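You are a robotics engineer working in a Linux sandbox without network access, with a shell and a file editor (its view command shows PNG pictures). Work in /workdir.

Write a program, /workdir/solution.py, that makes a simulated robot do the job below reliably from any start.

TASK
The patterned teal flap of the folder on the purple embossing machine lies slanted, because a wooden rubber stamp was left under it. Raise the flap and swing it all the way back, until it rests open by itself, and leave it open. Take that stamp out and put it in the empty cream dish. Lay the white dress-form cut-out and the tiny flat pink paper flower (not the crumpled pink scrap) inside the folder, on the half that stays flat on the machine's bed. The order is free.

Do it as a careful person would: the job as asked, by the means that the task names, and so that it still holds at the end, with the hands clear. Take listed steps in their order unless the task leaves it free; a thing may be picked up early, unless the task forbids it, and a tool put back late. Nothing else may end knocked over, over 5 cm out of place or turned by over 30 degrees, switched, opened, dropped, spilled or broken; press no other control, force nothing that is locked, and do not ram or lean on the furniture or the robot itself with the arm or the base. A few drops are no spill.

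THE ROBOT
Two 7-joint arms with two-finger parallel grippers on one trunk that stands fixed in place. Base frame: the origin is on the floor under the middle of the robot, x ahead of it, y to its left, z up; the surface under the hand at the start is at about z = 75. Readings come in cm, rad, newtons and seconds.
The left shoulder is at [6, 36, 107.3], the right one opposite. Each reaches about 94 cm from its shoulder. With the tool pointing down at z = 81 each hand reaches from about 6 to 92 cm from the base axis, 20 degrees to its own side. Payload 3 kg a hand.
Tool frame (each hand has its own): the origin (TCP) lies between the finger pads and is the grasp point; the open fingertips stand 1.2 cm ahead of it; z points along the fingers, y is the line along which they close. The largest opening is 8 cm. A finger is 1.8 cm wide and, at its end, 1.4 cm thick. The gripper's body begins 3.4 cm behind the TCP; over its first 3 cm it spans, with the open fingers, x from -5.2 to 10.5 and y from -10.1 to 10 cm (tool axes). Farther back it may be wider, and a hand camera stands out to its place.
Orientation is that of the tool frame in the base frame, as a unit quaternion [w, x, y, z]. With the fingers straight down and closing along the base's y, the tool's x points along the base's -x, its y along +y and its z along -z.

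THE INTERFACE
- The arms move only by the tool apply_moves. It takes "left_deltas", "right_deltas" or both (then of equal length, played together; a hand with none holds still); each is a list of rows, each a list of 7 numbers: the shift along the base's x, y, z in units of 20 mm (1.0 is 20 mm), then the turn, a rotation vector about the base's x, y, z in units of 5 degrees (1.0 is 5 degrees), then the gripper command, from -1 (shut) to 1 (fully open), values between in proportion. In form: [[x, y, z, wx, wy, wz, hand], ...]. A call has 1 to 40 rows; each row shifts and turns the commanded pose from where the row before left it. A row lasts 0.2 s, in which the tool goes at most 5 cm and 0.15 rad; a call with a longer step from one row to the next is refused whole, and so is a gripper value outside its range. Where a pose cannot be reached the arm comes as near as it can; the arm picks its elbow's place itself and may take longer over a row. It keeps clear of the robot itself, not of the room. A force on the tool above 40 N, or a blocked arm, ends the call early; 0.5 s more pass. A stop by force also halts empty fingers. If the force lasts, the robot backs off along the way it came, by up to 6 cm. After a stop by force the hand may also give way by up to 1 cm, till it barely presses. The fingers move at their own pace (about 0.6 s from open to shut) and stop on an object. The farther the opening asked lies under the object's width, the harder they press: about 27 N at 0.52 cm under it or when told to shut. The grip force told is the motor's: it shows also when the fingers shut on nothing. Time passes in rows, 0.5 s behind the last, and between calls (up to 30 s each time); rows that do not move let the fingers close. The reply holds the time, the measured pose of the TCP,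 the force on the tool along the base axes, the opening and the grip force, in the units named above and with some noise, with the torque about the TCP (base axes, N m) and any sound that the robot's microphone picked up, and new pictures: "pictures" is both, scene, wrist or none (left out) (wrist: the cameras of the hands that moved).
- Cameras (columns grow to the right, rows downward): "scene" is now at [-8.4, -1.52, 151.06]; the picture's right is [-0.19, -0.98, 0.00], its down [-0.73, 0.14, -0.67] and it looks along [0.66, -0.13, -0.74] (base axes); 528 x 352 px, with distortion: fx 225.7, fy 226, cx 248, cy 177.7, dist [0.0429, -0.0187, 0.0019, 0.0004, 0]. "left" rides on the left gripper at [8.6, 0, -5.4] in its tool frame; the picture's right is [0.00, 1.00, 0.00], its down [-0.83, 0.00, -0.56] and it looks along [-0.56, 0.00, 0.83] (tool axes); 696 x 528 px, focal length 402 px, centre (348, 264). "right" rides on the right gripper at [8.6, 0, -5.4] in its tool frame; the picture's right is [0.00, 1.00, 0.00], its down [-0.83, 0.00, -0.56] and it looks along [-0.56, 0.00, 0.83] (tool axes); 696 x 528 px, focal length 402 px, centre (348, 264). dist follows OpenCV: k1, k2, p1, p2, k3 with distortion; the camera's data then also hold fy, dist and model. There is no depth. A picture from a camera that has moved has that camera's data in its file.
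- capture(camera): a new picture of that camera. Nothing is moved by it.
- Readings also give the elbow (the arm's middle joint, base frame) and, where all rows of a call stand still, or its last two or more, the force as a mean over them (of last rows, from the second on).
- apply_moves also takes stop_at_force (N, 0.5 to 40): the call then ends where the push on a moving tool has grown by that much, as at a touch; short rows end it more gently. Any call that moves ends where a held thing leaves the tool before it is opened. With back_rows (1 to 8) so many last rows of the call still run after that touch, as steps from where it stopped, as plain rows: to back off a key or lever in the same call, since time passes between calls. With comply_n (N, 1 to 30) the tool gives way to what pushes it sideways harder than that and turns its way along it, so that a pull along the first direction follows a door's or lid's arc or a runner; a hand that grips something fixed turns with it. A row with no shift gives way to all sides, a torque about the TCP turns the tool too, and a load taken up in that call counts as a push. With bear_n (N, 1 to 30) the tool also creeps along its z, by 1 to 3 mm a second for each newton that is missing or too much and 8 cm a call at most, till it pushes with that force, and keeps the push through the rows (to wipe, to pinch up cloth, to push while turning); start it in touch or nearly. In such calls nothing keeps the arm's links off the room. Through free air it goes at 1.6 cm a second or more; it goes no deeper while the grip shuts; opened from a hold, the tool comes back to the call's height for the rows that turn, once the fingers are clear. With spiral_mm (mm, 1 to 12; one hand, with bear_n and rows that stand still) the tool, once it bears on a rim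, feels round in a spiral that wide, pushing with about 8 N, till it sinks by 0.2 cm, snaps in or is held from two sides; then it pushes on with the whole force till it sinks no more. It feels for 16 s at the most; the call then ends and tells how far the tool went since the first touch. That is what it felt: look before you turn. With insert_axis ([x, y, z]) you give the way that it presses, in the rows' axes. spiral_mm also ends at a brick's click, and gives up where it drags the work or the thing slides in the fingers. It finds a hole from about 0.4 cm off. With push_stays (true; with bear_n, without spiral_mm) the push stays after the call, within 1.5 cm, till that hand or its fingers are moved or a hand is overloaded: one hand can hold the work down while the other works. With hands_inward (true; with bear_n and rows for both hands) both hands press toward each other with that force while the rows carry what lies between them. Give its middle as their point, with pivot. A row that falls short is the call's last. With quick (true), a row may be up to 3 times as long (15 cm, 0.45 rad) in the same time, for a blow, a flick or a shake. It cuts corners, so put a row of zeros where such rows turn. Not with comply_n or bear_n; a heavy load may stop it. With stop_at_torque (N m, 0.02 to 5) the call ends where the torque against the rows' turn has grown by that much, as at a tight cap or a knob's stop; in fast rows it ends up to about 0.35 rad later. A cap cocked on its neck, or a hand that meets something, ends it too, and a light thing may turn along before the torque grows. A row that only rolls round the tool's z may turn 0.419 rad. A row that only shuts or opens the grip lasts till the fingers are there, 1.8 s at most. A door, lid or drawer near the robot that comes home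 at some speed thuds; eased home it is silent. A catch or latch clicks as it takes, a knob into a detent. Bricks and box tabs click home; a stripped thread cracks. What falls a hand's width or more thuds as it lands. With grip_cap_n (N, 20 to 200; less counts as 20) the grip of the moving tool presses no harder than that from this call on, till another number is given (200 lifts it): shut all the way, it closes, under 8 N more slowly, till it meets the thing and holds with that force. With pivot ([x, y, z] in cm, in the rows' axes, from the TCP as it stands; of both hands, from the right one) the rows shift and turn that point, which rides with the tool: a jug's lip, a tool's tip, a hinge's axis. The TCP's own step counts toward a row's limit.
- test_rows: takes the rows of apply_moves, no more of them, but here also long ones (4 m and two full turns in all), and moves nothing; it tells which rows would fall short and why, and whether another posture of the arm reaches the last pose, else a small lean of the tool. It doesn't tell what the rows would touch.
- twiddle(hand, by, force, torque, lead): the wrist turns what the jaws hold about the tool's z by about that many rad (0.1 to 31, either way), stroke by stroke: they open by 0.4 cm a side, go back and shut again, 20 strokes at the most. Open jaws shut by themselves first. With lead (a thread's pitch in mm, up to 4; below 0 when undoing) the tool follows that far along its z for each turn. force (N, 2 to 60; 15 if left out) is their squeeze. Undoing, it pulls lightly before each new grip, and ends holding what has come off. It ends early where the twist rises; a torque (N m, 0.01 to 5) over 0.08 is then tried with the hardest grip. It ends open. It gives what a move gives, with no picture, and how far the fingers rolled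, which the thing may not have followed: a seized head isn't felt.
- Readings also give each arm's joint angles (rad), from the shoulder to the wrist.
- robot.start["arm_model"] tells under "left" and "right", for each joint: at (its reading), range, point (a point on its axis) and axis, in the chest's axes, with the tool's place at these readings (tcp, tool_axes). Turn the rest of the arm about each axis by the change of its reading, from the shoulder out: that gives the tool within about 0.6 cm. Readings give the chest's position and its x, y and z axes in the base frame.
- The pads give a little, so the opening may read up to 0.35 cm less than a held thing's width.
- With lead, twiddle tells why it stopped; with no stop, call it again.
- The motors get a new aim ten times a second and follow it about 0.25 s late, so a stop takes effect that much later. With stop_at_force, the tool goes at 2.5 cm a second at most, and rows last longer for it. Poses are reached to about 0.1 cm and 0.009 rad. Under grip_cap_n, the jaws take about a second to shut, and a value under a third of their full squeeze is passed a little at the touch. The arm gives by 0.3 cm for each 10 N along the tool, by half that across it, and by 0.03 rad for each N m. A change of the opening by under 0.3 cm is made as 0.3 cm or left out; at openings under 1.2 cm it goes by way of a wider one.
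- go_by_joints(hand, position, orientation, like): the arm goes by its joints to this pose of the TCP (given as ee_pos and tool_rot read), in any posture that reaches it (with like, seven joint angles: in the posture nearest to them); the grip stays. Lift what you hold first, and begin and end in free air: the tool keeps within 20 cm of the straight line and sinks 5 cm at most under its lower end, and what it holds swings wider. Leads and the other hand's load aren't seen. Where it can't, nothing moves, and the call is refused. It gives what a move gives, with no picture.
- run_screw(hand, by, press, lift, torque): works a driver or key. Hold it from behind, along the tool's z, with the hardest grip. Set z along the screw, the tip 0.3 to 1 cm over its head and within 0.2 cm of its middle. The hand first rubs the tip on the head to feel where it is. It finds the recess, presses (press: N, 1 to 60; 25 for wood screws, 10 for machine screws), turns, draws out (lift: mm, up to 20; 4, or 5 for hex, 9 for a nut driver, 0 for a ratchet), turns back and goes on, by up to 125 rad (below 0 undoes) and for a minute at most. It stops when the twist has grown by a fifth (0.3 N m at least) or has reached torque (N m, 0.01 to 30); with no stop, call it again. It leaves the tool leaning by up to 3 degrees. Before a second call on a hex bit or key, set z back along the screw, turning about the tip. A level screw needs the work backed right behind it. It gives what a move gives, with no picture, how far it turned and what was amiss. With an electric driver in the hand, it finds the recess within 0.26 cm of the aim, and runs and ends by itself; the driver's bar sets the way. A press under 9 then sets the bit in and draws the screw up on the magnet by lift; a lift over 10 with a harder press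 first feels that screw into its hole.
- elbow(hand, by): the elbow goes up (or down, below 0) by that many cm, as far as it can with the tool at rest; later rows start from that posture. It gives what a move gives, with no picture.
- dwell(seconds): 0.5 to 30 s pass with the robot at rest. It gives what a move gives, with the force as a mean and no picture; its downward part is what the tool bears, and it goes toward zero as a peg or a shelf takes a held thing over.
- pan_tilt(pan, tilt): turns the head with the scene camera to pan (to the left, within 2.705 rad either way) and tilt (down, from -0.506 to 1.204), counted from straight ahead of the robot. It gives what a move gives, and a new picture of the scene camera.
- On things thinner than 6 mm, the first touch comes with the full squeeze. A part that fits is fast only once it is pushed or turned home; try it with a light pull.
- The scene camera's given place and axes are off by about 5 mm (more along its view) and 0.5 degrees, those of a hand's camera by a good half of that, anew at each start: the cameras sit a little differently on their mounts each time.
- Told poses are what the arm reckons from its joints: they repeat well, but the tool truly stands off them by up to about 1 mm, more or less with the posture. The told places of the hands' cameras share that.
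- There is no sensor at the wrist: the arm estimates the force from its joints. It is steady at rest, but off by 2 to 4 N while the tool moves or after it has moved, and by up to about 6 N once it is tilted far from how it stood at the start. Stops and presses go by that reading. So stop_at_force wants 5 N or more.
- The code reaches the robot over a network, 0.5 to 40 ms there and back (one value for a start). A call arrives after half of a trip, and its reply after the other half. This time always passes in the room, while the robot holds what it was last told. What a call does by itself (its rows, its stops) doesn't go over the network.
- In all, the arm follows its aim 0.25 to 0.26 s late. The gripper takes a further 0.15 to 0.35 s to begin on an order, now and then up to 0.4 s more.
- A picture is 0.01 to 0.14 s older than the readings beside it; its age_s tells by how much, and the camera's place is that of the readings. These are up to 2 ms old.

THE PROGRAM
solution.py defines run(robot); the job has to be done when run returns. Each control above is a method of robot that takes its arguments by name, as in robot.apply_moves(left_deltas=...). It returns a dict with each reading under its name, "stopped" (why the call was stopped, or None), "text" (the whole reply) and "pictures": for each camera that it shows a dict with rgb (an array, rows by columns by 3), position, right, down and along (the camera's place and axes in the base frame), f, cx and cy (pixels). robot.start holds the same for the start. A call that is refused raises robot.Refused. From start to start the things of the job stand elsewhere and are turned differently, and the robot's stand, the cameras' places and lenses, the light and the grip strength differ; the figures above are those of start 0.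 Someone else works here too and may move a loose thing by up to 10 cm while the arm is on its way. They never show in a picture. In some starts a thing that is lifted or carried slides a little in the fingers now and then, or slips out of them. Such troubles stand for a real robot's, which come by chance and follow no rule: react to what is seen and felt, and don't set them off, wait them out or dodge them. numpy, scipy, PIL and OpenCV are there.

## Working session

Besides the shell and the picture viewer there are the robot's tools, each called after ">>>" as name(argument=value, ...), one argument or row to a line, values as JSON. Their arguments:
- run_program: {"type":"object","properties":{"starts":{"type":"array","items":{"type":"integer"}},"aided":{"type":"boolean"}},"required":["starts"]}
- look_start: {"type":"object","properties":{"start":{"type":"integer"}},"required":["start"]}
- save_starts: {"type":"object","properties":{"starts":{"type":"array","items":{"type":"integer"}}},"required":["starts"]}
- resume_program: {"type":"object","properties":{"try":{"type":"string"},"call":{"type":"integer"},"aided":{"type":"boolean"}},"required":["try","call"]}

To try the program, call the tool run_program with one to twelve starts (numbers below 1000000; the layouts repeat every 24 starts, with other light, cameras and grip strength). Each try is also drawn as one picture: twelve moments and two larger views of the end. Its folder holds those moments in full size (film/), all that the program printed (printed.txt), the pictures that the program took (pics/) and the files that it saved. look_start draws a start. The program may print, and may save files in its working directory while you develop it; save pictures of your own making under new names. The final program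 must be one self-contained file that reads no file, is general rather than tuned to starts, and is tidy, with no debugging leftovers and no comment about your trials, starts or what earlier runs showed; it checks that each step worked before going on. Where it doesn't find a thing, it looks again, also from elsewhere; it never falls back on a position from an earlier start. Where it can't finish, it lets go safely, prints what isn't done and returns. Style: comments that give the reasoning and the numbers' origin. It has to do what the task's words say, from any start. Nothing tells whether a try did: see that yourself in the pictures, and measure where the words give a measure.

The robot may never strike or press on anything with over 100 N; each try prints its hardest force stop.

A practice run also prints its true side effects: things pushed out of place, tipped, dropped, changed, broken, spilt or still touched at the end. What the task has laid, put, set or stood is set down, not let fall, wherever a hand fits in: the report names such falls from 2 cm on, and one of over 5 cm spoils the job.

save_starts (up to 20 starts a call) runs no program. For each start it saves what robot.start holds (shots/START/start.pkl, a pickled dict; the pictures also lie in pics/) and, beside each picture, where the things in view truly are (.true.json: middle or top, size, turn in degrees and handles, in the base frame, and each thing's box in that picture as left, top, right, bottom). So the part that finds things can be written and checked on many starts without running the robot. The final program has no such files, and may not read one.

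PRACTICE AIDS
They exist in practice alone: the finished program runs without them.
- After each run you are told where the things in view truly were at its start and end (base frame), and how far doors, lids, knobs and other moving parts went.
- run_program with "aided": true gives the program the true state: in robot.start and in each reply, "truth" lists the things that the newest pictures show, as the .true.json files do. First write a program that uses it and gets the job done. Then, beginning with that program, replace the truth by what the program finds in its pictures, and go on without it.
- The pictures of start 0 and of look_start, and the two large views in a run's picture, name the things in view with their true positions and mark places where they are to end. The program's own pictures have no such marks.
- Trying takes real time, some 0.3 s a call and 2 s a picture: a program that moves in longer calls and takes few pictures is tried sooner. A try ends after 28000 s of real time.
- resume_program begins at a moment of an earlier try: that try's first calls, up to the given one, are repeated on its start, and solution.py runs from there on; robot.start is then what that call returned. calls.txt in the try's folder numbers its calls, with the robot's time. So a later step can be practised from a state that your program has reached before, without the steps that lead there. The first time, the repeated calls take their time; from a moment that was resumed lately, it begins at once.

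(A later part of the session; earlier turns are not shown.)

```bash
cd /workdir; cat src/4_plan.py
```

```text
# ---------------------------------------------------------------- planning

@dataclass
class Grasp:
    hand: str
    pose: np.ndarray
    lean: float             # of the hand from the held thing
    turn: float             # likewise
    width: float            # of the thing between the pads
    opening: float          # on the way down
    load: np.ndarray        # points of the held thing, in the tool's axes
    foot: np.ndarray        # the middle of its foot, likewise
    thing: Thing


class Planner:
    """Chooses hands, postures and routes that are in reach and clear of the room."""

    HOVER = 7.0             # from this height over its grasp a thing is in the middle of the picture
    FLAP_GAP = 4.5          # the opening that takes in the flap's edge, allowing for 6 degrees of error

    def __init__(self, arms, room):
        self.arms, self.room = arms, room
        self.failed = []    # poses in which the hand met something unseen, or took nothing

    def route(self, hand, start, goal):
        """For the empty hand: up, across and down. 88 cm clears the small things on the desk; higher
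        routes, or ones drawn back toward the robot, are for passing the raised flap."""
        options = []
        for height, back in itertools.product((88.0, 93.0, 98.0, 103.0), (0.0, 4.0, 10.0)):
            vias = [at_height(shifted(pose, (-back, 0, 0)), max(height, pose[2])) for pose in (start, goal)]
            options.append((height + 2 * back, [start, *vias, goal]))
        opening = self.arms.opening[hand]

        def clearance(path, enough):
            # The two ends were checked when they were chosen, and may be meant to be tight.
            inner = [pose for pose in steps_along(path, 2.0, 10.0)
                     if min(np.linalg.norm(pose[:3] - end[:3]) for end in (start, goal)) > 2.5]
            return self.room.clearance(hand, inner, opening, enough=enough) if inner else np.inf

        _, path = best_option(options, clearance, wanted=2.0, least=0.5)
        return path and path[1:]

    def swing(self, goal_angle):
        """A hand and its poses to lead the flap's free edge, loosely between the fingers, to an angle.
        The fingers may stand askew to the flap by 32 degrees, which keeps the wide gripper off the
        desk at both ends of the arc, and lets the hand tilt toward its own shoulder for reach."""
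        machine = self.room.machine
        # Under a low flap there is room for a finger only if the hand comes in a little over its plane.
        first = max(machine.flap, min(machine.flap + 5.0, 20.0))
        angles = np.linspace(first, goal_angle, int(abs(goal_angle - first) / 5) + 2)
        options = []
        for hand, along, low, high, bias in itertools.product(HANDS, (-3.0, -4.5, -6.0), (2, 8, 15, 22),
                                                              (8, 15, 22, 29), range(-30, 31, 10)):
            leans = np.interp(np.abs(angles - 90), (15, 60), (high, low))
            sides = np.clip(90 - angles + bias, -max(35.0, angles.max() - 120), max(40.0, 60 - angles.min()))
            askew = np.abs(sides - (90 - angles))
            if askew.max() <= 32:
                options.append((low + 0.6 * high + 0.5 * abs(bias) + 5 * abs(along), (hand, along, leans, sides, askew)))

        def poses(hand, along, leans, sides, _):
            def pose(k, radius):
                turn = Rotation.from_euler("ZXY", [machine.yaw, sides[k], -leans[k]], degrees=True).as_matrix()
                return self.arms.pose_with(hand, machine.on_flap(along, radius, angles[k]),
                                           turn @ np.diag([-1.0, 1.0, -1.0]))
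            inside, outside = FLAP_WIDTH - 0.9, FLAP_WIDTH + 3.8
            return pose(0, outside), [pose(k, inside) for k in range(len(angles))], pose(-1, outside)

        def clearance(option, enough):
            before, arc, after = poses(*option)
            legs = [([before, arc[0]], angles[0]), ([arc[-1], after], angles[-1])]
            legs += [([pose], angle) for pose, angle in zip(arc, angles)]
            least = np.inf
            for path, angle in legs:
                least = min(least, self.room.clearance(option[0], path, self.FLAP_GAP, touch=("flap",), enough=enough,
                                                       machine=replace(machine, flap=angle)))
                if least < enough:
                    break
            return least

        _, option = best_option(options, clearance, wanted=1.2)
        return option and (option[0], *poses(*option), option[4])

    def grasp_at(self, hand, thing, turn, askew, lean, side, offset):
        """The hand is turned by `turn` + `askew` from the thing; closing, the pads square it up. Flat
        things are pinched with the fingertips on their support. The stamp is held by its top 1.1 cm,
        since fingers at its ends do not fit under the dish's rim; deeper if its place is less sure."""
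        length, width, height = thing.size
        depth = height if thing.name != "stamp" else 1.7 if thing.tumbled else 1.1
        axes = thing.axes()
        top = 0.5 / max(abs(axes[2, 0]) / length, abs(axes[2, 2]) / height)     # over its middle
        tips = turn_z(turn) @ [offset, 0.0, height / 2] + (top - depth) * axes[2]       # in the thing's axes
        if thing.name == "form":
            width = 2 * np.interp(tips[0] + np.linspace(-0.9, 0.9, 7), *FORM_SIDE.T).max()
        elif thing.name == "stamp" and turn % 180:
            width = length
        pose = make_pose(thing.foot + axes @ tips, self.arms.unwound(hand, thing.yaw + turn + askew), lean, side)
        pose[:3] -= TIP * axes_of(pose)[:, 2]
        lean = wrap(lean - thing.pitch * np.cos(np.radians(turn)))
        to_tool = turn_z(turn) @ axes_of(make_pose(thing.foot, 0.0, lean))
        foot = TIP * UP - tips @ to_tool
        opening = min(OPEN, width + 2.4 + abs(askew) / 25)
        return Grasp(hand, pose, lean, turn, width, opening, foot + box_skin(*thing.box()) @ to_tool, foot, thing)

    def grasps(self, thing):
        """All ways to take the thing, with their costs. The hand leans about the line along which it
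        closes, so that the pads stay flat on the thing's sides. To keep the wide gripper off the
        flap, the housing or clutter, it may also stand askew, and for the stamp tilt sideways. Paper
        that lies against a step of the machine is taken off its middle."""
        if thing.name == "stamp":
            ways = [(90, 0, 3)] + [(0, askew, abs(askew)) for askew in (0, -15, 15, -30, 30)]
            leans, lean_cost, sides, offsets = range(-30, 31, 5), 0.5, (0, -4, 4, -8, 8, -15, 15), (0,)
        else:
            form = thing.name == "form"
            ways = ([(0, askew, 0.3 * abs(askew)) for askew in (0, -20, 20, -40, 40)] if form
                    else [(turn, 0, 0) for turn in range(0, 180, 15)])
            leans, lean_cost, sides = range(-24, 25, 6), 5.0, (0,)
            offsets = (0, -1, 1, -2, 2, -2.8, 2.8) if form else (0, -0.6, 0.6)
        if thing.pitch:
            ways, leans, lean_cost = [(0, 0, 0)], range(-35, 36, 5), 1.0
        for hand, (turn, askew, cost), flip, lean, side, offset in itertools.product(
                HANDS, ways, (0, 180), leans, sides, offsets):
            grasp = self.grasp_at(hand, thing, turn + flip, askew, lean, side, offset)
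            if self.arms.reaches(hand, grasp.pose):
                cost += lean_cost * abs(grasp.lean) + side ** 2 / 8 + (offset and 40 + 10 * abs(offset))
                cost += 60 * sum(np.linalg.norm(off[:3]) < 0.8 and abs(wrap(off[3], 180.0)) < 25.0
                                 for off in grasp.pose - np.reshape(self.failed, (-1, 6)))
                yield cost + 0.04 * abs(grasp.pose[3]), grasp

    def grasp_clearance(self, grasp, enough):
        """The fingertips may meet the thing's support, but not a step of the machine beside it."""
        pads = np.vstack([box_skin(*box) for box in finger_boxes(grasp.opening)[::2]])
        local = self.room.machine.to_local(pads @ axes_of(grasp.pose).T + grasp.pose[:3])
        if min(box_distance(local, box).min() for box in MACHINE_BOXES[:2]) < -0.45:
            return -np.inf
        at_dish = np.linalg.norm(grasp.thing.foot[:2] - self.room.dish) < DISH_RADIUS + 1.0
        return self.room.clearance(grasp.hand, [shifted(grasp.pose, self.HOVER * UP), grasp.pose], grasp.opening,
                                   touch=("table", "bed", "dish")[:2 + int(at_dish)], enough=enough)

    def put_pose(self, grasp, foot, yaw, tip=(0.0, 0.0)):
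        """The hand's pose with the thing's foot at `foot`, the hand at `yaw`, the thing tipped by `tip`."""
        pose = make_pose(foot, self.arms.unwound(grasp.hand, yaw), grasp.lean)
        pose[4:] += tip
        pose[:3] = foot - axes_of(pose) @ grasp.foot
        return pose

    def tips(self, hand, foot, amounts):
        """Extra tilts that lean the fingers away from the shoulder, which lengthens the reach."""
        out = foot - self.arms.shoulder[hand]
        return [(amount, amount * np.array([out[1], -out[0]]) / np.hypot(out[0], out[1])) for amount in amounts]

    def dish_puts(self, grasp):
        """The stamp's corners rest on the dish's wall, 1.2 cm over the table."""
        if abs(grasp.lean) > 45.0:
            return
        foot = np.array([*self.room.dish, TABLE + 1.2])
        for yaw, (amount, tip) in itertools.product(range(-180, 180, 15), self.tips(grasp.hand, foot, (0, 5, 10, 15))):
            pose = self.put_pose(grasp, foot, yaw, tip)
            tips = np.vstack([box_skin(*box) for box in finger_boxes(grasp.width + 0.8)]) @ axes_of(pose).T + pose[:3]
            over_wall = np.linalg.norm(tips[:, :2] - foot[:2], axis=1) > DISH_RADIUS - 1.0
            pose[2] += max(0.0, DISH_RIM + 0.15 - tips[over_wall, 2].min())
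            yield 3 * amount + 0.05 * abs(pose[3] - grasp.pose[3]), pose

    def folder_puts(self, grasp):
        """Places in the near part of the flat half, where the reach is shortest: the form lengthwise,
        the flower beside it, each 1.4 cm or more inside the edges. The stamp comes here only to be
        gripped anew: crosswise, far from the flap and the housing."""
        machine, name = self.room.machine, grasp.thing.name
        if name == "flower":
            spots = [(a, b, 2 * np.hypot(a + 4, b + 4.3)) for a in (-4.0, -1.0, 2.0) for b in (-3.3, -4.3, -6.6, -9.8)]
            yaws = range(-180, 180, 30)
        else:
            spots = [(-1.3, -9.3, 0), (-1.3, -6.6, 10), (-1.3, -4.2, 20)] if name == "form" else [(-3.0, -9.6, 0)]
            yaws = [machine.yaw + grasp.turn + turn for turn in ((0, 180) if name == "form" else (90, -90))]
        for (a, b, cost), yaw in itertools.product(spots, yaws):
            foot = machine.to_base([a, b, BED])
            for amount, tip in self.tips(grasp.hand, foot, (0, 3, 6, 9, 12, 16, 20)):
                pose = self.put_pose(grasp, foot, yaw, tip)
                yield cost + 3 * amount + 0.05 * abs(pose[3] - grasp.pose[3]), pose

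    def rolling_puts(self, grasp):
        """A toppled stamp is turned toward its rubber side by as much as the hand can lean out over the
        bed's near edge. Turned by 65 degrees it has passed its edge, and settles on its next face."""
        machine = self.room.machine
        for most, turn in itertools.product((65, 55, 45, 35), range(-180, 180, 15)):
            lean = np.clip(grasp.lean, -most, most)
            rest = abs(grasp.lean - lean)
            if rest <= max(25.0, abs(grasp.thing.pitch) - 65.0):
                pose = make_pose((0.0, 0.0, 0.0), self.arms.unwound(grasp.hand, machine.yaw + turn), lean)
                load = grasp.load @ axes_of(pose).T
                yield 2 * rest, shifted(pose, machine.to_base([-3.0, -8.6, BED]) - [*load.mean(0)[:2], load[:, 2].min()])

    def carry(self, grasp, start, put):
        """The cost of a way to a point over `put`, and that way. So that what slips falls only a little,
        the load passes 1.2 cm over the bed, and round the front of the flap and the dish where it has to."""
        machine = self.room.machine
        options = []
        for rise, front in itertools.product((1.2, 3.0, 6.0, 17.0), (None, -12.0, -15.0, -18.0, -22.0)):
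            ends = []
            for pose in (start, put):
                lowest = (grasp.load @ axes_of(pose).T)[:, 2].min()
                ends.append(at_height(pose, max(pose[2], BED + rise - lowest)))
            vias = [] if front is None else [
                shifted(end, turn_z(machine.yaw) @ [min(0.0, front - machine.to_local(end[:3])[0]), 0, 0]) for end in ends]
            options.append((6 * rise + (0 if front is None else -front), [ends[0], *vias, ends[1]]))
        return best_option(options, lambda path, enough: self.room.clearance(
            grasp.hand, path, grasp.width, grasp.load, enough=enough), wanted=1.15)

    def put(self, grasp, start, goal, taken):
        """The cost, the pose and the way to set the held thing down in the "dish" or the "folder",
        clear of the points in `taken`. If there is none, the cost is infinite."""
        toppled = grasp.thing.name == "stamp" and grasp.thing.pitch
        puts = self.dish_puts if goal == "dish" else self.rolling_puts if toppled else self.folder_puts
        options = [(cost, pose) for cost, pose in puts(grasp) if self.arms.reaches(grasp.hand, pose)]
        taken = cKDTree(np.reshape(taken, (-1, 3))[:, :2])
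        spread = np.vstack([grasp.load, *(box_skin(*box) for box in finger_boxes(grasp.width + 1.0)[::2])])

        def clearance(pose, enough):
            if taken.query((spread @ axes_of(pose).T + pose[:3])[:, :2])[0].min() < 0.6:
                return -np.inf
            return self.room.clearance(grasp.hand, [shifted(pose, 5 * UP), pose], grasp.width + 1.0,
                                       touch=("table", "bed", "dish"), enough=enough)

        best = np.inf, None, None
        for _ in range(4):
            cost, pose = best_option(options, clearance)
            if cost + 25 >= best[0]:        # 25 is what a low way round the flap costs
                break
            way_cost, way = self.carry(grasp, start, pose)
            best = min(best, (cost + way_cost, pose, way), key=lambda put: put[0])
            options = [option for option in options if abs(option[1][3] - pose[3]) > 10]
        return best

    def fetch(self, thing, goal, taken):
        """The cheapest clear grasp from which the thing can also be set down; or None."""
        best, best_cost = None, np.inf
        put_costs = Counter()       # by what decides how the thing can be set down
        for cost, grasp in sorted(self.grasps(thing), key=lambda pair: pair[0]):
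            kind = grasp.hand, grasp.lean, thing.name != "flower" and grasp.turn
            if cost + put_costs[kind] < best_cost:
                gap = self.grasp_clearance(grasp, 0.5)
                cost += 40 * max(0.0, 1.2 - gap)
                if gap >= 0.5 and cost + put_costs[kind] < best_cost:
                    put_costs[kind] = self.put(grasp, grasp.pose, goal, taken)[0]
                    if cost + put_costs[kind] < best_cost:
                        best, best_cost = grasp, cost + put_costs[kind]
        return best
```

```bash
cd /workdir; cat src/5_job.py
```

```text
# ---------------------------------------------------------------- the job

class Job:
    """Looks, does the first thing that is still to do, and looks again, till nothing is left. So each
    step is checked, and whatever slipped, was moved or fell back is simply done once more."""

    TRIES = 8       # for each step
    # Where the hand takes its pictures (place from the hinge's middle, lean). The first two show
    # the desk from places 15 cm apart, for heights; the third shows all of the folder.
    SURVEY = (((-23.0, -12.0, 101.0), -14.0), ((-19.0, 2.0, 101.0), -12.0), ((-12.0, -5.0, 99.0), -5.0))
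    # For a thing that they miss: close over the bed, which may glare from afar, and round about.
    SEARCH = (((-7.0, -8.0, 96.0), -18.0), ((-10.0, 9.0, 100.0), -14.0), ((-28.0, 6.0, 96.0), -14.0),
              ((-28.0, -18.0, 96.0), -14.0), ((-10.0, -20.0, 100.0), -14.0), ((-20.0, -6.0, 92.0), -5.0))

    def __init__(self, robot):
        self.arms = Arms(robot)
        self.room = Room(self.arms)
        self.eyes = Eyes(robot, self.arms, self.room)
        self.plan = Planner(self.arms, self.room)
        self.views = []
        self.stamp = None
        self.last_held = {}     # where the hand last had each thing
        self.fallen = set()
        self.tries = Counter()
        self.left = ["open the flap", "put the stamp in the dish", "lay the dress form", "lay the flower"]

    def run(self):
        self.find_machine()
        while self.next_step():
            self.survey()

    def next_step(self):
        """Judges the newest views and acts. Returns False when all is done."""
        flap = self.room.machine.flap
        if flap < 70.0:         # it hides the stamp, and would fall back from here
            return self.swing(FLAP_UPRIGHT)
        stamp = self.stamp or self.search("stamp")
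        self.tick("open the flap", flap > FLAP_OPEN - 10.0)
        if not self.tick("put the stamp in the dish", self.room.in_dish(stamp) and abs(stamp.pitch) < 25.0):
            return self.move_stamp(stamp)
        if "open the flap" in self.left:
            return self.swing(FLAP_OPEN)
        form = self.search("form")
        if not self.tick("lay the dress form", self.in_folder(form)):
            flower = self.eyes.find("flower", self.views)
            return self.fetch(form, "folder", footprint(flower) if flower and self.in_folder(flower) else ())
        flower = self.search("flower")
        apart = cKDTree(footprint(form)).query(flower.foot)[0] > 0.7
        if not self.tick("lay the flower", self.in_folder(flower) and apart):
            return self.fetch(flower, "folder", footprint(form))
        return False

    def tick(self, task, done):
        self.left = [other for other in self.left if other != task] + ([] if done else [task])
        return done

    def attempt(self, step):
        self.tries[step] += 1
        if self.tries[step] > self.TRIES:
            raise GiveUp(f"{self.TRIES} tries with the {step} failed")

    def in_folder(self, thing):
        """Whether all of its outline lies on the flat half, give or take the 2 mm that seeing errs by."""
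        along, across, height = self.room.machine.to_local(footprint(thing)).T
        return (height.min() > BED - 0.1 and np.abs(along).max() < FLAP_HALF + 0.2
                and -FLAP_WIDTH - 0.2 < across.min() and across.max() < -0.4)

    # ------------------------------------------------------------ getting about

    @staticmethod
    def parking(hand):
        """High and drawn back to the hand's own side, clear of the other arm's work."""
        side = 1 if hand == "left" else -1
        return make_pose((46.0, 30.0 * side, 104.0), -42.0 * side, 12.0)

    def go(self, hand, goal):
        start = self.arms.pose(hand)
        if np.abs(start - goal).max() < 0.5:
            return True
        path = [goal] if self.room.machine is None else self.plan.route(hand, start, goal)
        return bool(path) and not self.arms.move(hand, path) and np.linalg.norm((self.arms.pose(hand) - goal)[:3]) < 1.0

    def travel(self, hand, goal):
        """Takes the empty, open hand to a pose, with the other one out of its way. Tells whether it got there."""
        other = HANDS[1 - HANDS.index(hand)]
        self.go(other, self.parking(other))
        if self.arms.opening[hand] < OPEN:
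            self.arms.grip(hand, OPEN)
        return self.go(hand, goal)

    def let_go(self):
        """Sets down what a hand still holds, straight below it, and takes both hands away."""
        for hand in HANDS:
            if self.arms.opening[hand] == 0.0:
                self.set_down(hand, self.arms.pose(hand), self.arms.pose(hand)[2] - TABLE, self.arms.width(hand))
            self.go(hand, self.parking(hand))

    # ------------------------------------------------------------ looking

    def view_from(self, place, lean):
        machine = self.room.machine
        pose = make_pose(machine.to_base(place), machine.yaw, lean)
        middle = machine.to_base([0.0, -FLAP_WIDTH / 2, 0.0])
        near, far = HANDS if middle[1] < 0 else HANDS[::-1]
        hand = near if self.arms.reaches(near, pose) or not self.arms.reaches(far, pose) else far
        self.travel(hand, pose)
        return self.eyes.look(hand)     # a picture from short of the pose is good too

    def find_machine(self):
        """The teal folder is looked for in the first pictures, then along the desk from their height."""
        guess = self.eyes.rough_machine(self.eyes.first_views)
        for x, y in itertools.product((55.0, 40.0, 68.0), (-5.0, 25.0, -35.0)):
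            if guess is None:
                hand = "left" if y > 0 else "right"
                self.travel(hand, make_pose((x, y, 108.0), 0.0, -8.0))
                guess = self.eyes.rough_machine([self.eyes.look(hand)])
        if guess is None:
            raise GiveUp("the teal folder is not to be seen")
        self.room.machine = guess
        for _ in range(3):
            views = [self.view_from(*station) for station in self.SURVEY]
            self.room.machine, share = fit_machine(views, self.eyes.rough_machine(views) or guess, fixed=False)
            if share > 0.6 and np.hypot(self.room.machine.x - guess.x, self.room.machine.y - guess.y) < 6.0:
                return self.survey(views)
            guess = self.room.machine
        raise GiveUp("the teal patch does not have the folder's shape")

    def survey(self, views=None):
        """Measures the flap, and finds the dish, the stamp and whatever else stands about."""
        room = self.room
        self.views = views or [self.view_from(*station) for station in self.SURVEY]
        room.machine, _ = fit_machine(self.views, room.machine, fixed=True)
        for view in self.views:
            view.hide(folder_sheets(room.machine)[1], 3)
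        # The open flap may have come down over the filled dish; then neither dish nor stamp need be seen again.
        covered = room.machine.flap > 120.0 and self.stamp and room.in_dish(self.stamp)
        dish = self.eyes.find("dish", self.views) if covered else self.search("dish")
        if dish:
            room.dish = dish.foot[:2]
        desk = room.machine.to_base([-14.0, -6.0, TABLE])
        room.set_clutter(raised_points(self.views[1], self.views[::2], desk, 32.0))
        self.stamp = self.locate("stamp") or (self.stamp if covered and room.in_dish(self.stamp) else None)
        if self.stamp:
            room.unclutter(self.stamp)

    def locate(self, name):
        """A thing that has fallen may have bounced, and may lie any way up; the flower looks much the same then."""
        usual = self.eyes.find(name, self.views)
        if name not in self.fallen or name == "flower" or usual and usual.fit > 0.45:     # toppled, they fit by less
            return usual
        tumbled = self.eyes.find_tumbled(name, self.views, self.last_held[name], 18.0 if name == "stamp" else 10.0)
        if tumbled:     # two pictures from closer by, in front of the flap, settle its height and attitude
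            a, b, _ = self.room.machine.to_local(tumbled.middle())
            close = [self.view_from((min(a, -15.0), b + side, 87.0), 0.0) for side in (-5.0, 5.0)]
            tumbled = self.eyes.find_tumbled(name, self.views + close, tumbled.middle(), 1.5)
        if usual and tumbled:
            apart = np.linalg.norm(usual.middle() - tumbled.middle())
            if apart < 0.8 and not tumbled.pitch or apart > 4.0 and usual.fit > tumbled.fit:
                return usual
        return tumbled or usual

    def search(self, name):
        """In the survey's views, then from elsewhere; last, in case it has toppled from the hand."""
        thing = self.locate(name)
        for station in self.SEARCH:
            thing = thing or self.eyes.find(name, [self.view_from(*station)])
        if thing is None and name in self.last_held:
            self.fallen.add(name)
            thing = self.locate(name)
        if thing is None:
            raise GiveUp(f"the {name} is not to be seen")
        if thing.tumbled or name == "stamp":
            self.room.unclutter(thing)
        return thing

    # ------------------------------------------------------------ the flap

    def swing(self, angle):
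        """Takes the flap's free edge between the fingers, without pinching it, and leads it round."""
        self.attempt("flap")
        plan = self.plan.swing(angle)
        if plan is None:
            raise GiveUp("no hand gets at the flap's edge")
        hand, before, arc, after, askew = plan
        arms = self.arms
        if not self.travel(hand, before):
            return True
        arms.grip(hand, self.plan.FLAP_GAP)
        if arms.move(hand, arc[:1], step=1.0, stop_at_force=10.0):
            arms.move(hand, [before], step=1.0)
            return True
        for first in range(0, len(arc) - 1, 6):
            # The narrowest gap in which the flap lies askew with 0.4 cm of play on either side.
            slant = np.radians(askew[first:first + 7].max())
            arms.grip(hand, max(1.4, 2 * (TIP * np.sin(slant) + 0.4) / np.cos(slant)))
            if arms.move(hand, arc[first + 1:first + 7], step=1.2, stop_at_force=15.0):
                after = shifted(arms.pose(hand), -5.0 * axes_of(arms.pose(hand))[:, 2])
                break
        arms.grip(hand, 3.5)
        arms.move(hand, [after], step=1.0)
        return True

    # ------------------------------------------------------------ the loose things

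    def move_stamp(self, stamp):
        """The upright flap may be in the way at the stamp, the open one at the dish. If neither lets
        one grip do it, the stamp is first set down where it is easier to get at."""
        machine = self.room.machine
        other = FLAP_UPRIGHT if machine.flap > 120.0 else FLAP_OPEN
        for goal, flap in itertools.product(("dish", "folder"), (machine.flap, other)):
            self.room.machine = replace(machine, flap=flap)
            grasp = self.plan.fetch(stamp, goal, ())
            self.room.machine = machine
            if grasp:
                return self.swing(flap) if flap == other else self.fetch(stamp, goal, (), grasp)
        raise GiveUp("no hand gets at the stamp")

    def fetch(self, thing, goal, taken, grasp=None):
        self.attempt(thing.name)
        grasp = grasp or self.plan.fetch(thing, goal, taken)
        if grasp is None:
            raise GiveUp(f"no hand gets at the {thing.name}")
        grasp = self.aim(grasp)
        if grasp:
            if self.pick(grasp):
                if not thing.tumbled:
                    self.fallen.discard(thing.name)
                self.draw_out(grasp)
                self.deliver(grasp, goal, taken)
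            self.last_held[thing.name] = self.arms.pose(grasp.hand)[:3]
        return True

    def aim(self, grasp):
        """Looks at the thing from just over the grasp, and corrects that. None if it is no longer there."""
        old = grasp.thing
        if not self.travel(grasp.hand, shifted(grasp.pose, self.plan.HOVER * UP)):
            return None
        if old.tumbled:         # it has just been seen from close by
            return grasp
        new = self.eyes.find(old.name, [self.eyes.look(grasp.hand)])
        if new is None:
            return None
        turn = 0.0 if old.name == "flower" else wrap(new.yaw - old.yaw, 180.0)
        if np.linalg.norm(new.foot - old.foot) > 0.8 or abs(turn) > 8.0:
            return None
        return replace(grasp, pose=grasp.pose + np.array([*(new.foot - old.foot), turn, 0.0, 0.0]))

    def touch_down(self, hand, pose, beyond):
        """Down to a touch, or to `beyond` cm under the pose; tells how far over the pose it ends. The
        force reading drifts, so a touch well over the pose counts only when it is felt there twice.
        From a touch the hand goes 1 mm back: fingers that move while they press on something jam."""
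        arms, felt = self.arms, np.inf
        if arms.pose(hand)[2] > pose[2] + 1.5:
            arms.move(hand, [shifted(pose, 1.2 * UP)], step=1.0, stop_at_force=10.0)
        while arms.move(hand, [shifted(pose, -beyond * UP)], step=0.15, stop_at_force=TOUCH):
            before, felt = felt, arms.pose(hand)[2]
            arms.move(hand, [at_height(pose, felt + 0.1)])
            if felt < pose[2] + 0.3 or felt > before - 0.2:
                break
        return arms.pose(hand)[2] - pose[2]

    def pick(self, grasp):
        """Tells whether the fingers have closed on something of the thing's width."""
        arms, hand, stamp = self.arms, grasp.hand, grasp.thing.name == "stamp"
        arms.grip(hand, grasp.opening)
        # Paper is taken where the fingertips touch its support. A leaning piece has none under it, and
        # is kept at the tips too: higher up, a thin edge may stay caught in a pad.
        beyond = 0.0 if stamp else 0.3 if grasp.thing.tumbled else 1.5
        if self.touch_down(hand, grasp.pose, beyond) < 0.8:
            arms.grip(hand, 0.0, grip_cap_n=200 if stamp else 20)       # paper gets the lightest grip
            if abs(arms.width(hand) - grasp.width) < 0.9 and not arms.readings["stopped"]:
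                return True
            arms.grip(hand, grasp.opening)
        arms.move(hand, [shifted(grasp.pose, self.plan.HOVER * UP)], step=2.0)
        self.plan.failed.append(grasp.pose)
        return False

    def draw_out(self, grasp):
        """What has slid under the bed's plate is drawn out level before it is lifted."""
        here = self.arms.pose(grasp.hand)
        load = grasp.load @ axes_of(grasp.pose).T + grasp.pose[:3]
        under = load[box_distance(self.room.machine.to_local(load), MACHINE_BOXES[1]) < -0.6]
        if len(under) and not grasp.thing.pitch:
            out = (here[:3] - under.mean(0)) * (1, 1, 0)
            out /= np.linalg.norm(out)
            self.arms.move(grasp.hand, [shifted(here, out * (np.ptp(under @ out) + 2.0))], step=0.5, stop_at_force=15.0)

    def deliver(self, grasp, goal, taken):
        """Carries the thing to its place. If the way is barred, it goes back to where it was taken."""
        arms, hand = self.arms, grasp.hand
        width, trail = arms.width(hand), [arms.pose(hand)]
        for _ in range(3):
            _, pose, path = self.plan.put(grasp, arms.pose(hand), goal, taken)
            if path is None:
                break
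            stopped = arms.move(hand, path[:1], step=1.0)
            trail.append(path[0])
            for via in path[1:]:
                stopped = stopped or arms.move(hand, [via], step=2.0)
                trail += [] if stopped else [via]
            if stopped:                                 # fingers that have lost their thing need time to shut
                arms.grip(hand, 0.0)
            if arms.width(hand) < 0.6 * width:          # it slipped out; the next survey finds it
                self.fallen.add(grasp.thing.name)
                arms.move(hand, [shifted(arms.pose(hand), 4.0 * UP)])
                return arms.grip(hand, OPEN)
            if stopped or np.linalg.norm((arms.pose(hand) - path[-1])[:3]) > 1.0:
                break
            if goal == "folder":
                return self.set_down(hand, pose, 0.8, width)
            dish = self.eyes.find("dish", [self.eyes.look(hand, grasp.load)])
            shift = np.zeros(2) if dish is None else dish.foot[:2] - self.room.dish
            self.room.dish = self.room.dish + shift
            if np.linalg.norm(shift) < 0.6:
                return self.set_down(hand, shifted(pose, (*shift, 0.0)), 0.5 * grasp.thing.tumbled, width)
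        arms.move(hand, trail[:0:-1] or trail, step=2.0)
        return self.set_down(hand, trail[0], 0.3, width)

    def set_down(self, hand, pose, beyond, width):
        """Opens by just 1 cm, so as to shove nothing, and goes straight up."""
        self.touch_down(hand, pose, beyond)
        self.arms.grip(hand, width + 1.0)
        here = self.arms.pose(hand)
        self.arms.move(hand, [shifted(here, 2.0 * UP), shifted(here, 5.0 * UP)], step=1.0)


def run(robot):
    job = Job(robot)
    try:
        job.run()
        print("Done: the flap lies open, the stamp is in the dish, the form and the flower are in the folder.")
    except (GiveUp, robot.Refused) as reason:
        print(f"Stopped, because {reason}. Not done, or not confirmed: {'; '.join(job.left)}.")
    job.let_go()
```

```bash
cd /workdir; cat src/9_dev.py src/9_drop.py src/9_exp.py build.sh dev/exp.sh dev/replay.py dev/t_base.py; cat /tmp/h1.txt; cat /tmp/e.py
```

```text
# ======== dev logging
import builtins,pickle,time
np.set_printoptions(precision=2,suppress=True,linewidth=200)
_T={}; _LOG=[]; _J=[]
_N={'stamp':'rubber stamp','form':'chipboard dress form','flower':'paper flower','dish':'bead dish'}
def say(*a):
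    with open('out.txt','a') as f: builtins.print('%.0f'%(_J[0].readings['time'] if _J else 0),*a,file=f)
_print=print
def print(*a): say(*a); _print(*a)
_view=Eyes.view
def _look(self,hand,load=None):
    import sys
    _J[:]=[self.arms]
    r=self.robot.capture(camera=hand); p=dict(r['pictures'][hand]); p.pop('rgb')
    for t in r.get('truth') or []:
        o=_T.get(t['name'])
        if o and t['name'] in _N.values() and np.linalg.norm(np.subtract(t['centre'],o['centre']))>0.25: say('   true move',t['name'],o['centre'],'->',t['centre'],t.get('yaw'),t.get('tilt'))
        _T[t['name']]=t
    _LOG.append(dict(tag=sys._getframe(1).f_code.co_name,cam=hand,pic=p,truth=r.get('truth'),width=self.arms.width(hand),pose=self.arms.pose(hand),load=load,machine=self.room.machine and vars(self.room.machine).copy(),dish=self.room.dish))
    pickle.dump(_LOG,open('log.pkl','wb'))
    return self.view(hand,r['pictures'][hand],load)
Eyes.look=_look
_sight=sightings; _FITS=[]
def sightings(*a):
    for f in _sight(*a): _FITS.append(f); yield f
_find=Eyes.find
def _f(self,name,views):
    _FITS.clear(); th=_find(self,name,views); t=_T.get(_N[name]); best=max([f[0] for f in _FITS],default=0)
    rival=max([f[0] for f in _FITS if th is not None and np.linalg.norm(f[1][:2]-th.foot[:2])>4],default=0); err=''
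    if th and t:
        c=np.array([*t['centre'][:2],t['foot_top_z'][0]])+(turn_z(t['yaw']+90)@[.5,0,0] if name=='form' else 0); err=th.foot-c
        if np.linalg.norm(err[:2])>.6: err='%s ERR'%err
    say('  find',name,len(views),'pic',len(_LOG)-1,'fit %.2f rival %.2f'%(best,rival),th and (th.foot,th.yaw),err); return th
Eyes.find=_f
_fm=fit_machine
def fit_machine(views,guess,fixed):
    m,q=_fm(views,guess,fixed); t=_T.get('embossing folder lid')
    say('  machine',np.array([m.x,m.y,m.yaw,m.flap,q]),t and np.array([m.x-t['pivot'][0],m.y-t['pivot'][1],m.flap-t['now']])); return m,q
_mv=Arms.move
def _m(self,hand,path,step=3.0,**o):
    st=_mv(self,hand,path,step,**o); off=self.pose(hand)-path[-1]
    if st and 'as much as was asked' in st: say('  touch',hand,self.pose(hand)[:3],'F',self.readings[hand+'_contact_force'])
    elif st or np.linalg.norm(off[:3])>.4 or np.abs(off[3:]).max()>2: say('  MOVE',hand,st and st[:100],'off',off)
    return st
Arms.move=_m
def _wrapm(cls,name,show):
    f=getattr(cls,name)
    def g(self,*a,**k):
        t=time.process_time(); r=f(self,*a,**k); say(name,show(self,a,r),'cpu %.0f'%(time.process_time()-t)); return r
    setattr(cls,name,g)
_wrapm(Planner,'swing',lambda s,a,r:(a[0],r and (r[0],r[2][0],r[2][-1])))
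_wrapm(Planner,'fetch',lambda s,a,r:(a[0].name,a[1],s.room.machine.flap,r and (r.hand,r.pose,r.width)))
_wrapm(Job,'pick',lambda s,a,r:(r,s.arms.width(a[0].hand),s.arms.readings[a[0].hand+'_grasp_force'],s.arms.readings['stopped']))
_wrapm(Job,'set_down',lambda s,a,r:(a[1],a[3]))
_wrapm(Job,'survey',lambda s,a,r:s.room.clutter.n)
_go=Job.go
def _g(self,hand,goal):
    r=_go(self,hand,goal)
    if not r: say('  GO FAILED',hand,goal,self.arms.pose(hand))
    return r
Job.go=_g
_ff=Eyes.find_tumbled
def _ff2(self,name,views,place,reach):
    th=_ff(self,name,views,place,reach); t=_T.get(_N[name])
    say('  tumbled',name,len(views),th and ('fit %.2f'%th.fit,round(th.pitch),round(th.yaw),th.size[:2],t and th.middle()-t['centre']-(th.axes()[:,0]*.5 if name=='form' else 0)),t and (self.room.machine.to_local(t['centre']),t['yaw'],t['tilt'])); return th
Eyes.find_tumbled=_ff2

# ======== practice harness: lets things go near an edge, to test the recovery
_D=dict(name=None,left={})
_mv2=Arms.move
def _m2(self,hand,path,step=3.0,**o):
    job=_D.get('job'); name=_D['name']
    if job and name and self.opening[hand]==0 and step==2.0 and _D['left'].get(name,0)>0:
        P=steps_along([self.pose(hand),*path],0.1,7.); m=job.room.machine; kind,val=_D['where']
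        f=[m.to_local(p[:3])[0]-val if kind=='a' else np.linalg.norm(p[:2]-job.room.dish)-val for p in P]
        k=next((k for k in range(1,len(f)) if f[k]*f[k-1]<=0),None)
        if k:
            _D['left'][name]-=1; _D['name']=None; w=self.width(hand)
            _mv2(self,hand,[P[k]],step); self.grip(hand,w+1.0); say('DROP',name,kind,val,m.to_local(self.pose(hand)[:3]))
            _mv2(self,hand,[shifted(self.pose(hand),2.5*UP)],step); self.opening[hand]=0.; return 'dropped'
    return _mv2(self,hand,path,step,**o)
Arms.move=_m2
_deliver=Job.deliver
def _d(self,grasp,goal,taken):
    n=grasp.thing.name; rng=_D['rng']; _D['job']=self; _D['name']=n
    if n=='stamp': _D['where']=('a',rng.uniform(-11.5,-8)) if grasp.thing.foot[2]>78 and rng.random()<.7 else ('dish',rng.uniform(1.5,6))
    else: _D['where']=('a',rng.uniform(-13.5,-7.5) if n=='form' else rng.uniform(-10.6,-8.4))
    return _deliver(self,grasp,goal,taken)
Job.deliver=_d
_run=run
def run(robot):
    _D['rng']=np.random.default_rng(int(robot.start['pictures']['left']['rgb'].sum())); _D['left']=dict(DROPS)
    if not COLLECT: return _run(robot)
    job=Job(robot); job.find_machine(); job.swing(FLAP_UPRIGHT); job.survey()
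    for name in ('stamp','form','flower'):
        if name=='form': job.swing(FLAP_OPEN); job.survey()
        for _ in range(5):
            t=_T.get(_N[name]); say('STATE',name,job.room.machine.to_local(t['centre']),'yaw',t['yaw'],'tilt',t['tilt'],t['foot_top_z'],t['size'])
            try:
                th=job.search(name)
                if _D['left'][name]==0 or (job.room.in_dish(th) if name=='stamp' else job.in_folder(th)): break
                job.fetch(th,'dish' if name=='stamp' else 'folder',()); job.survey()
            except GiveUp as e: say('GAVE UP',e); break
    job.let_go()

# ======== experiments from a resumed moment
def _setup(robot,layout):
    st=pickle.load(open(f'/workdir/shots/{layout}/start.pkl','rb')); now=robot.start
    class R: start=st
    job=Job(R); job.arms.robot=job.eyes.robot=robot
    r=robot.dwell(seconds=0.5); job.arms.readings=r; _J[:]=[job.arms]
    for h in HANDS: job.arms.opening[h]=r[h+'_grip_width'] if r[h+'_grip_width']<7.9 else OPEN
    import json
    t={t['name']:t for c in ('scene','left','right') for t in json.load(open(f'/workdir/shots/{layout}/pics/000_{c}.true.json'))['things']}
    job.room.machine=Machine(*t['embossing folder lid']['pivot'][:2],0.,150.); job.room.dish=np.array(t['bead dish']['centre'][:2])
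    return job
def tru(job,name,hand='right'):
    r=job.arms.robot.capture(camera=hand)
    return next((t for t in r['truth'] if t['name']==_N[name]),None)
def show(job,tag,name='flower',hand='right'):
    t=tru(job,name,hand); p=job.arms.pose(hand); r=job.arms.readings
    _print(tag,'z %.2f w %.2f gf %.1f F'%(p[2],job.arms.width(hand),r[hand+'_grasp_force']),r[hand+'_contact_force'],t and ((np.array(t['centre'])-p[:3])@axes_of(p),t['centre'][2],t['yaw'],t['tilt']),(r['stopped'] or '')[:40]); return t
cd /workdir/src
cat 1_head.py 2_arms.py 3_eyes.py 4_plan.py 5_job.py > ../solution.py
[ -n "$1" ] && cat 9_dev.py >> ../solution.py
[ "$1" = drop ] && cat 9_drop.py >> ../solution.py && echo "$2" >> ../solution.py
python3 -m py_compile ../solution.py && wc -l ../solution.py
cd /workdir; bash build.sh dev >/dev/null; cat src/9_exp.py /tmp/e.py >> solution.py; python3 -m py_compile solution.py
import sys,time,numpy as np,pickle
sys.path.insert(0,'/workdir/dev')
exec(''.join(open('/workdir/src/'+f).read() for f in ['1_head.py','2_arms.py','3_eyes.py','4_plan.py','5_job.py']))
from data import *
np.set_printoptions(precision=2,suppress=True,linewidth=200)
def VC(e,ref=None):
    v=View(picture(e),np.array(e['pose']),e['width'],e.get('load')); r=v if ref is None else View(picture(ref),np.array(ref['pose']),ref['width'])
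    v.position=v.position+axes_of(v.pose)@r.mount_error(); return v
class R: pass
def job_at(run,i):
    "job state as after the survey whose first picture is entry i"
    L=entries(run); s=int(run.rstrip('/').split('start')[-1])%24
    r=R(); r.start=pickle.load(open(f'/workdir/shots/{s}/start.pkl','rb')); j=Job(r)
    vs=[VC(e) for e in L[i:i+3]]
    first=[VC(e) for e in L[:3]]
    j.room.machine,_=fit_machine(first,j.eyes.rough_machine(first),False); j.survey(vs); return j,L
def clutter_pic(j):
    m=j.room.machine; mid=m.to_base([-14,-6,TABLE]); P=j.room.clutter.data; P=P[np.argsort(P[:,2])]
    return mid,P
if __name__=='__main__':
    ims=[]
    for a in sys.argv[1:]:
        run,i=a.split(':'); j,L=job_at('/workdir/runs/'+run,int(i)); mid,P=clutter_pic(j); v=j.views[0]
        uv=v.project(level_map(mid,32,.125)).astype(np.float32); im=cv2.remap(picture(L[int(i)])['rgb'],uv,None,cv2.INTER_LINEAR)//2+20
        for p in P:
            c=cv2.applyColorMap(np.uint8([[np.clip((p[2]-75)*25,0,255)]]),cv2.COLORMAP_JET)[0,0,::-1]
            cv2.circle(im,tuple(np.round((p[:2]-mid[:2]+32)/.125).astype(int).tolist()),2,c.tolist(),-1)
        ims.append(im)
    if len(ims)==1: ims+=[picture(e)['rgb'][:513] for e in L[int(i):int(i)+2]]
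    Image.fromarray(np.hstack(ims)).save('/workdir/dev/a.png')
from replay import *
import glob,os,replay
_m=match; FI=[]
def m2(view,colour,*a):
    r=_m(view,colour,*a)
    if colour==(0.02,-0.02): FI.append(r[0][0])
    return r
replay.match=m2
def test(run,i,n):
    L=all_entries('/workdir/runs/'+run); s=int(run.split('start')[-1])%24
    r=R(); r.start=pickle.load(open(f'/workdir/shots/{s}/start.pkl','rb')); j=Job(r)
    e=L[i+n-1]; j.room.machine=Machine(**e['machine']); j.room.dish=e['dish']; FI.clear()
    th=j.eyes.find('flower',[VC(e) for e in L[i:i+n]]); t=e['known']['paper flower']
    print(run,i,n,'tilt',t['tilt'],j.room.machine.to_local(t['centre']).round(1),th and ('fit %.2f'%th.fit,th.face_down,np.round(FI,2),'err',th.middle()-t['centre']),flush=True)
for a in sys.argv[1:]:
    run,i,n=a.split(':'); test(run,int(i),int(n))
014_start0 25 3 tilt 49 [-9.4 -5.5 78.6] ('fit 0.44', False, array([0.03, 0.03, 0.02]), 'err', array([ 0.36, -0.1 , -0.75]))
014_start1 51 3 tilt 52 [-9.  -3.5 78.6] ('fit 0.49', False, array([0.02, 0.03, 0.03]), 'err', array([ 0.11, -0.1 , -0.75]))
014_start13 30 3 tilt 51 [-9.2 -3.4 78.6] ('fit 0.48', False, array([0.03, 0.02, 0.02]), 'err', array([ 0.24, -0.16, -0.75]))
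014_start22 50 3 tilt 54 [-9.2 -3.4 78.6] ('fit 0.50', False, array([0.02, 0.03, 0.03]), 'err', array([ 0.16, -0.11, -0.75]))
014_start26 32 3 tilt 47 [-9.2 -3.6 78.6] ('fit 0.48', False, array([0.03, 0.02, 0.02]), 'err', array([ 0.15, -0.2 , -0.75]))
014_start3 29 3 tilt 180 [-10.7  -3.3  75.2] ('fit 0.55', True, array([0.5 , 0.49, 0.61]), 'err', array([0.02, 0.  , 0.05]))
014_start7 33 3 tilt 180 [-11.7  -4.8  75.2] ('fit 0.47', True, array([0.56, 0.5 , 0.26]), 'err', array([ 0.08, -0.17,  0.05]))
014_start8 26 3 tilt 180 [-10.5  -3.5  75.2] ('fit 0.40', True, array([0.45, 0.42, 0.61]), 'err', array([ 0.11, -0.2 ,  0.05]))
016_start1 39 3 tilt 180 [-10.5  -3.3  75.2] ('fit 0.51', True, array([0.53, 0.56, 0.62]), 'err', array([ 0.05, -0.06,  0.05]))
016_start26 28 3 tilt 0 [-10.8  -3.4  75.2] ('fit 0.50', False, array([0.01, 0.01, 0.04]), 'err', array([ 0.04, -0.29,  0.05]))
016_start7 49 3 tilt 180 [-10.7  -3.3  75.2] ('fit 0.44', True, array([0.47, 0.53, 0.14]), 'err', array([ 0.13, -0.16,  0.05]))
018_start32 19 3 tilt 180 [-3.5 -4.8 79.1] ('fit 0.58', True, array([0.32, 0.44, 0.52]), 'err', array([0.13, 0.1 , 0.05]))
018_start37 19 3 tilt 180 [-23.7  -0.6  75.2] ('fit 0.50', True, array([0.58, 0.62, 0.  ]), 'err', array([ 0.04, -0.07,  0.05]))
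018_start37 22 1 tilt 180 [-23.7  -0.6  75.2] ('fit 0.53', True, array([0.57]), 'err', array([0.02, 0.01, 0.05]))
018_start37 26 1 tilt 180 [-24.9   0.4  75.2] ('fit 0.52', True, array([0.58]), 'err', array([-0.04,  0.01,  0.05]))
016_start1 42 1 tilt 180 [-10.5  -3.3  75.2] ('fit 0.51', True, array([0.6]), 'err', array([0.19, 0.02, 0.05]))
016_start7 52 1 tilt 180 [-10.7  -3.3  75.2] ('fit 0.50', True, array([0.59]), 'err', array([0.13, 0.06, 0.05]))
rng=np.random.default_rng(5)
def rel(job,h='right'):
    t=tru(job,'flower'); p=job.arms.pose(h); return t and (np.round((np.array(t['centre'])-p[:3])@axes_of(p),2).tolist(),t['tilt'])
def trial(job,hgt,w,off,press,h='right',err=.07):
    a=job.arms; t=tru(job,'flower'); yaw=rng.uniform(-10,62)
    if t is None or t['centre'][2]>76: _print('STUCK/LOST',t); return False
    pose=make_pose((*(t['centre'][:2]+rng.normal(size=2)*err),76.2+hgt),yaw); pose[:3]-=off*axes_of(pose)[:,0]
    a.move(h,[shifted(pose,4*UP)]); a.grip(h,3.2); a.move(h,[pose],step=.5); z0=a.pose(h)[2]
    a.grip(h,w,grip_cap_n=20); r=a.readings; s='off %.2f h %.2f ask %.1f t%d: w %.2f gf %.1f z %.2f %s'%(off,hgt,w,t['tilt'],a.width(h),r[h+'_grasp_force'],a.pose(h)[2],'STOP' if r['stopped'] else '')
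    home=make_pose((50,-8,76.2+hgt),yaw)
    st=a.move(h,[shifted(pose,UP)],step=.5); s+=' | up %s'%(rel(job),); t=tru(job,'flower')
    if t and t['centre'][2]>75.5:
      st=a.move(h,[shifted(home,(-4,-4,1)),shifted(home,(4,-4,1)),shifted(home,(0,0,1))],step=2.) or st
      s+=' | carried %s %s'%('STOP' if st else '',rel(job))
      for k in range(3):
        a.move(h,[at_height(home,76.65-(press if k==0 else .4))],step=.3); s+=' | F %.0f'%(a.readings[h+'_contact_force'][2])
        a.grip(h,3.5,grip_cap_n=200); a.move(h,[shifted(home,3*UP)],step=1.); q=rel(job); s+=' -> %s'%(q,)
        if q and q[0][2]>3: break
        a.grip(h,.75)
    a.grip(h,3.5); a.move(h,[shifted(a.pose(h),4*UP)])
    _print('press',press,s); return True
def run(robot):
    job=_setup(robot,13)
    for hgt,w,off,press in [(.4,.7,.55,-.1),(.35,.7,-.55,-.1),(.35,.6,.55,-.1),(.4,.5,.55,-.1),(.35,.7,.7,-.1),(.35,.7,.4,-.1),(.35,.7,.55,.3),(.4,.4,-.55,-.1),(.4,0,.55,-.1)]:
        if not trial(job,hgt,w,off,press): break
```

```bash
cd /workdir; cat dev/ed.py; cat dev/t_land.py | head -40; cat dev/log.sh dev/odd.sh; ls runs | tail -70 | tr '\n' ' '
```

```text
class F:
    def __init__(s,name): s.p='/workdir/src/'+name; s.t=open(s.p).read()
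    def sub(s,a,b):
        assert s.t.count(a)==1,(s.t.count(a),a); s.t=s.t.replace(a,b); return s
    def between(s,a,b,new):
        i=s.t.index(a); j=s.t.index(b,i) if b else len(s.t); s.t=s.t[:i]+new+s.t[j:]; return s
    def __enter__(s): return s
    def __exit__(s,e,*a):
        if e is None: open(s.p,'w').write(s.t)
from replay import *
import glob,os
N={'stamp':'rubber stamp','form':'chipboard dress form','flower':'paper flower'}
for name in sys.argv[2:]:
  for run in sorted(glob.glob('/workdir/runs/'+sys.argv[1])):
    try: L=all_entries(run)
    except Exception as e: continue
    calls=[int(os.path.basename(e['file']).split('_')[0]) for e in L]; last=None
    for i,e in enumerate(L):
        t=e['seen'].get(N[name])
        if not t or not e['machine'] or e['width']<7.9 or t['centre'][2]>83: continue
        m=Machine(**L[-1]['machine']); c=m.to_local(t['centre']); d=m.to_local([*L[-1]['dish'],0])[:2]
        if last is not None and np.linalg.norm(c-last)>1.2:
            fine=(np.linalg.norm(c[:2]-d)<2 if name=='stamp' else abs(c[0])<5.5 and c[2]>78.8) and t['tilt']<12
            if not fine: print(name,run.split('/')[-1],'pic',i,'call',calls[i],'at',c.round(1),'yaw',t['yaw'],'tilt',t['tilt'],'dish',d.round(1),'flap',e['machine']['flap'])
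        last=c
grep -vE "machine|find dish|survey|find (form|flower) 3|rival 0.00 None *$|true move.*(9[0-9]|10[0-9])\.[0-9]\] [-0-9.]+ [0-9]+$" runs/$1/out.txt | awk -v t=${2:-0} '$1>=t' | sed -E 's/np.float64//g; s/array//g; s/ +/ /g; s/ cpu [0-9]$//; s/(\.[0-9]{2})[0-9]+/\1/g' | cut -c1-165 | head -${3:-30}
for d in runs/$1_start*; do echo "== $d"; grep -E "MOVE|GO FAILED|ERR|Stopped|pick \(False|pick.*stopped|fetch.*None" $d/out.txt | cut -c1-210;  grep "true move" $d/out.txt | grep -vE "\] -> \[[-0-9., ]*(77.4|77.5|79.0|79.1|8[0-9]\.[0-9])\]" | cut -c1-150; grep -E "^[0-9]+ +find.*None" $d/out.txt | grep -v "stamp 3 pic 2" | cut -c1-100; done
009_start36 009_start39 009_start40 009_start42 009_start43 010_start28 011_start28 011_start34 012_start28 012_start34 013_start10 013_start11 013_start12 013_start14 013_start17 013_start18 013_start2 013_start4 013_start42 013_start5 013_start6 013_start9 014_start0 014_start1 014_start13 014_start22 014_start26 014_start3 014_start7 014_start8 015_start15 015_start16 015_start19 015_start20 015_start21 015_start23 016_start0 016_start1 016_start13 016_start22 016_start26 016_start3 016_start7 016_start8 017_start0 017_start1 017_start13 017_start26 017_start7 017_start8 018_start24 018_start25 018_start27 018_start31 018_start32 018_start37 018_start38 018_start41 018_start44 018_start45 018_start47 018_start55 019_start37 020_start37 021_start37 022_start37 023_start37 024_start37 025_start37 026_start37 
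```

```bash
cd /workdir/dev; timeout 300 python3 t_land.py 2>&1 | tail -90
```

```text
(no output)
```

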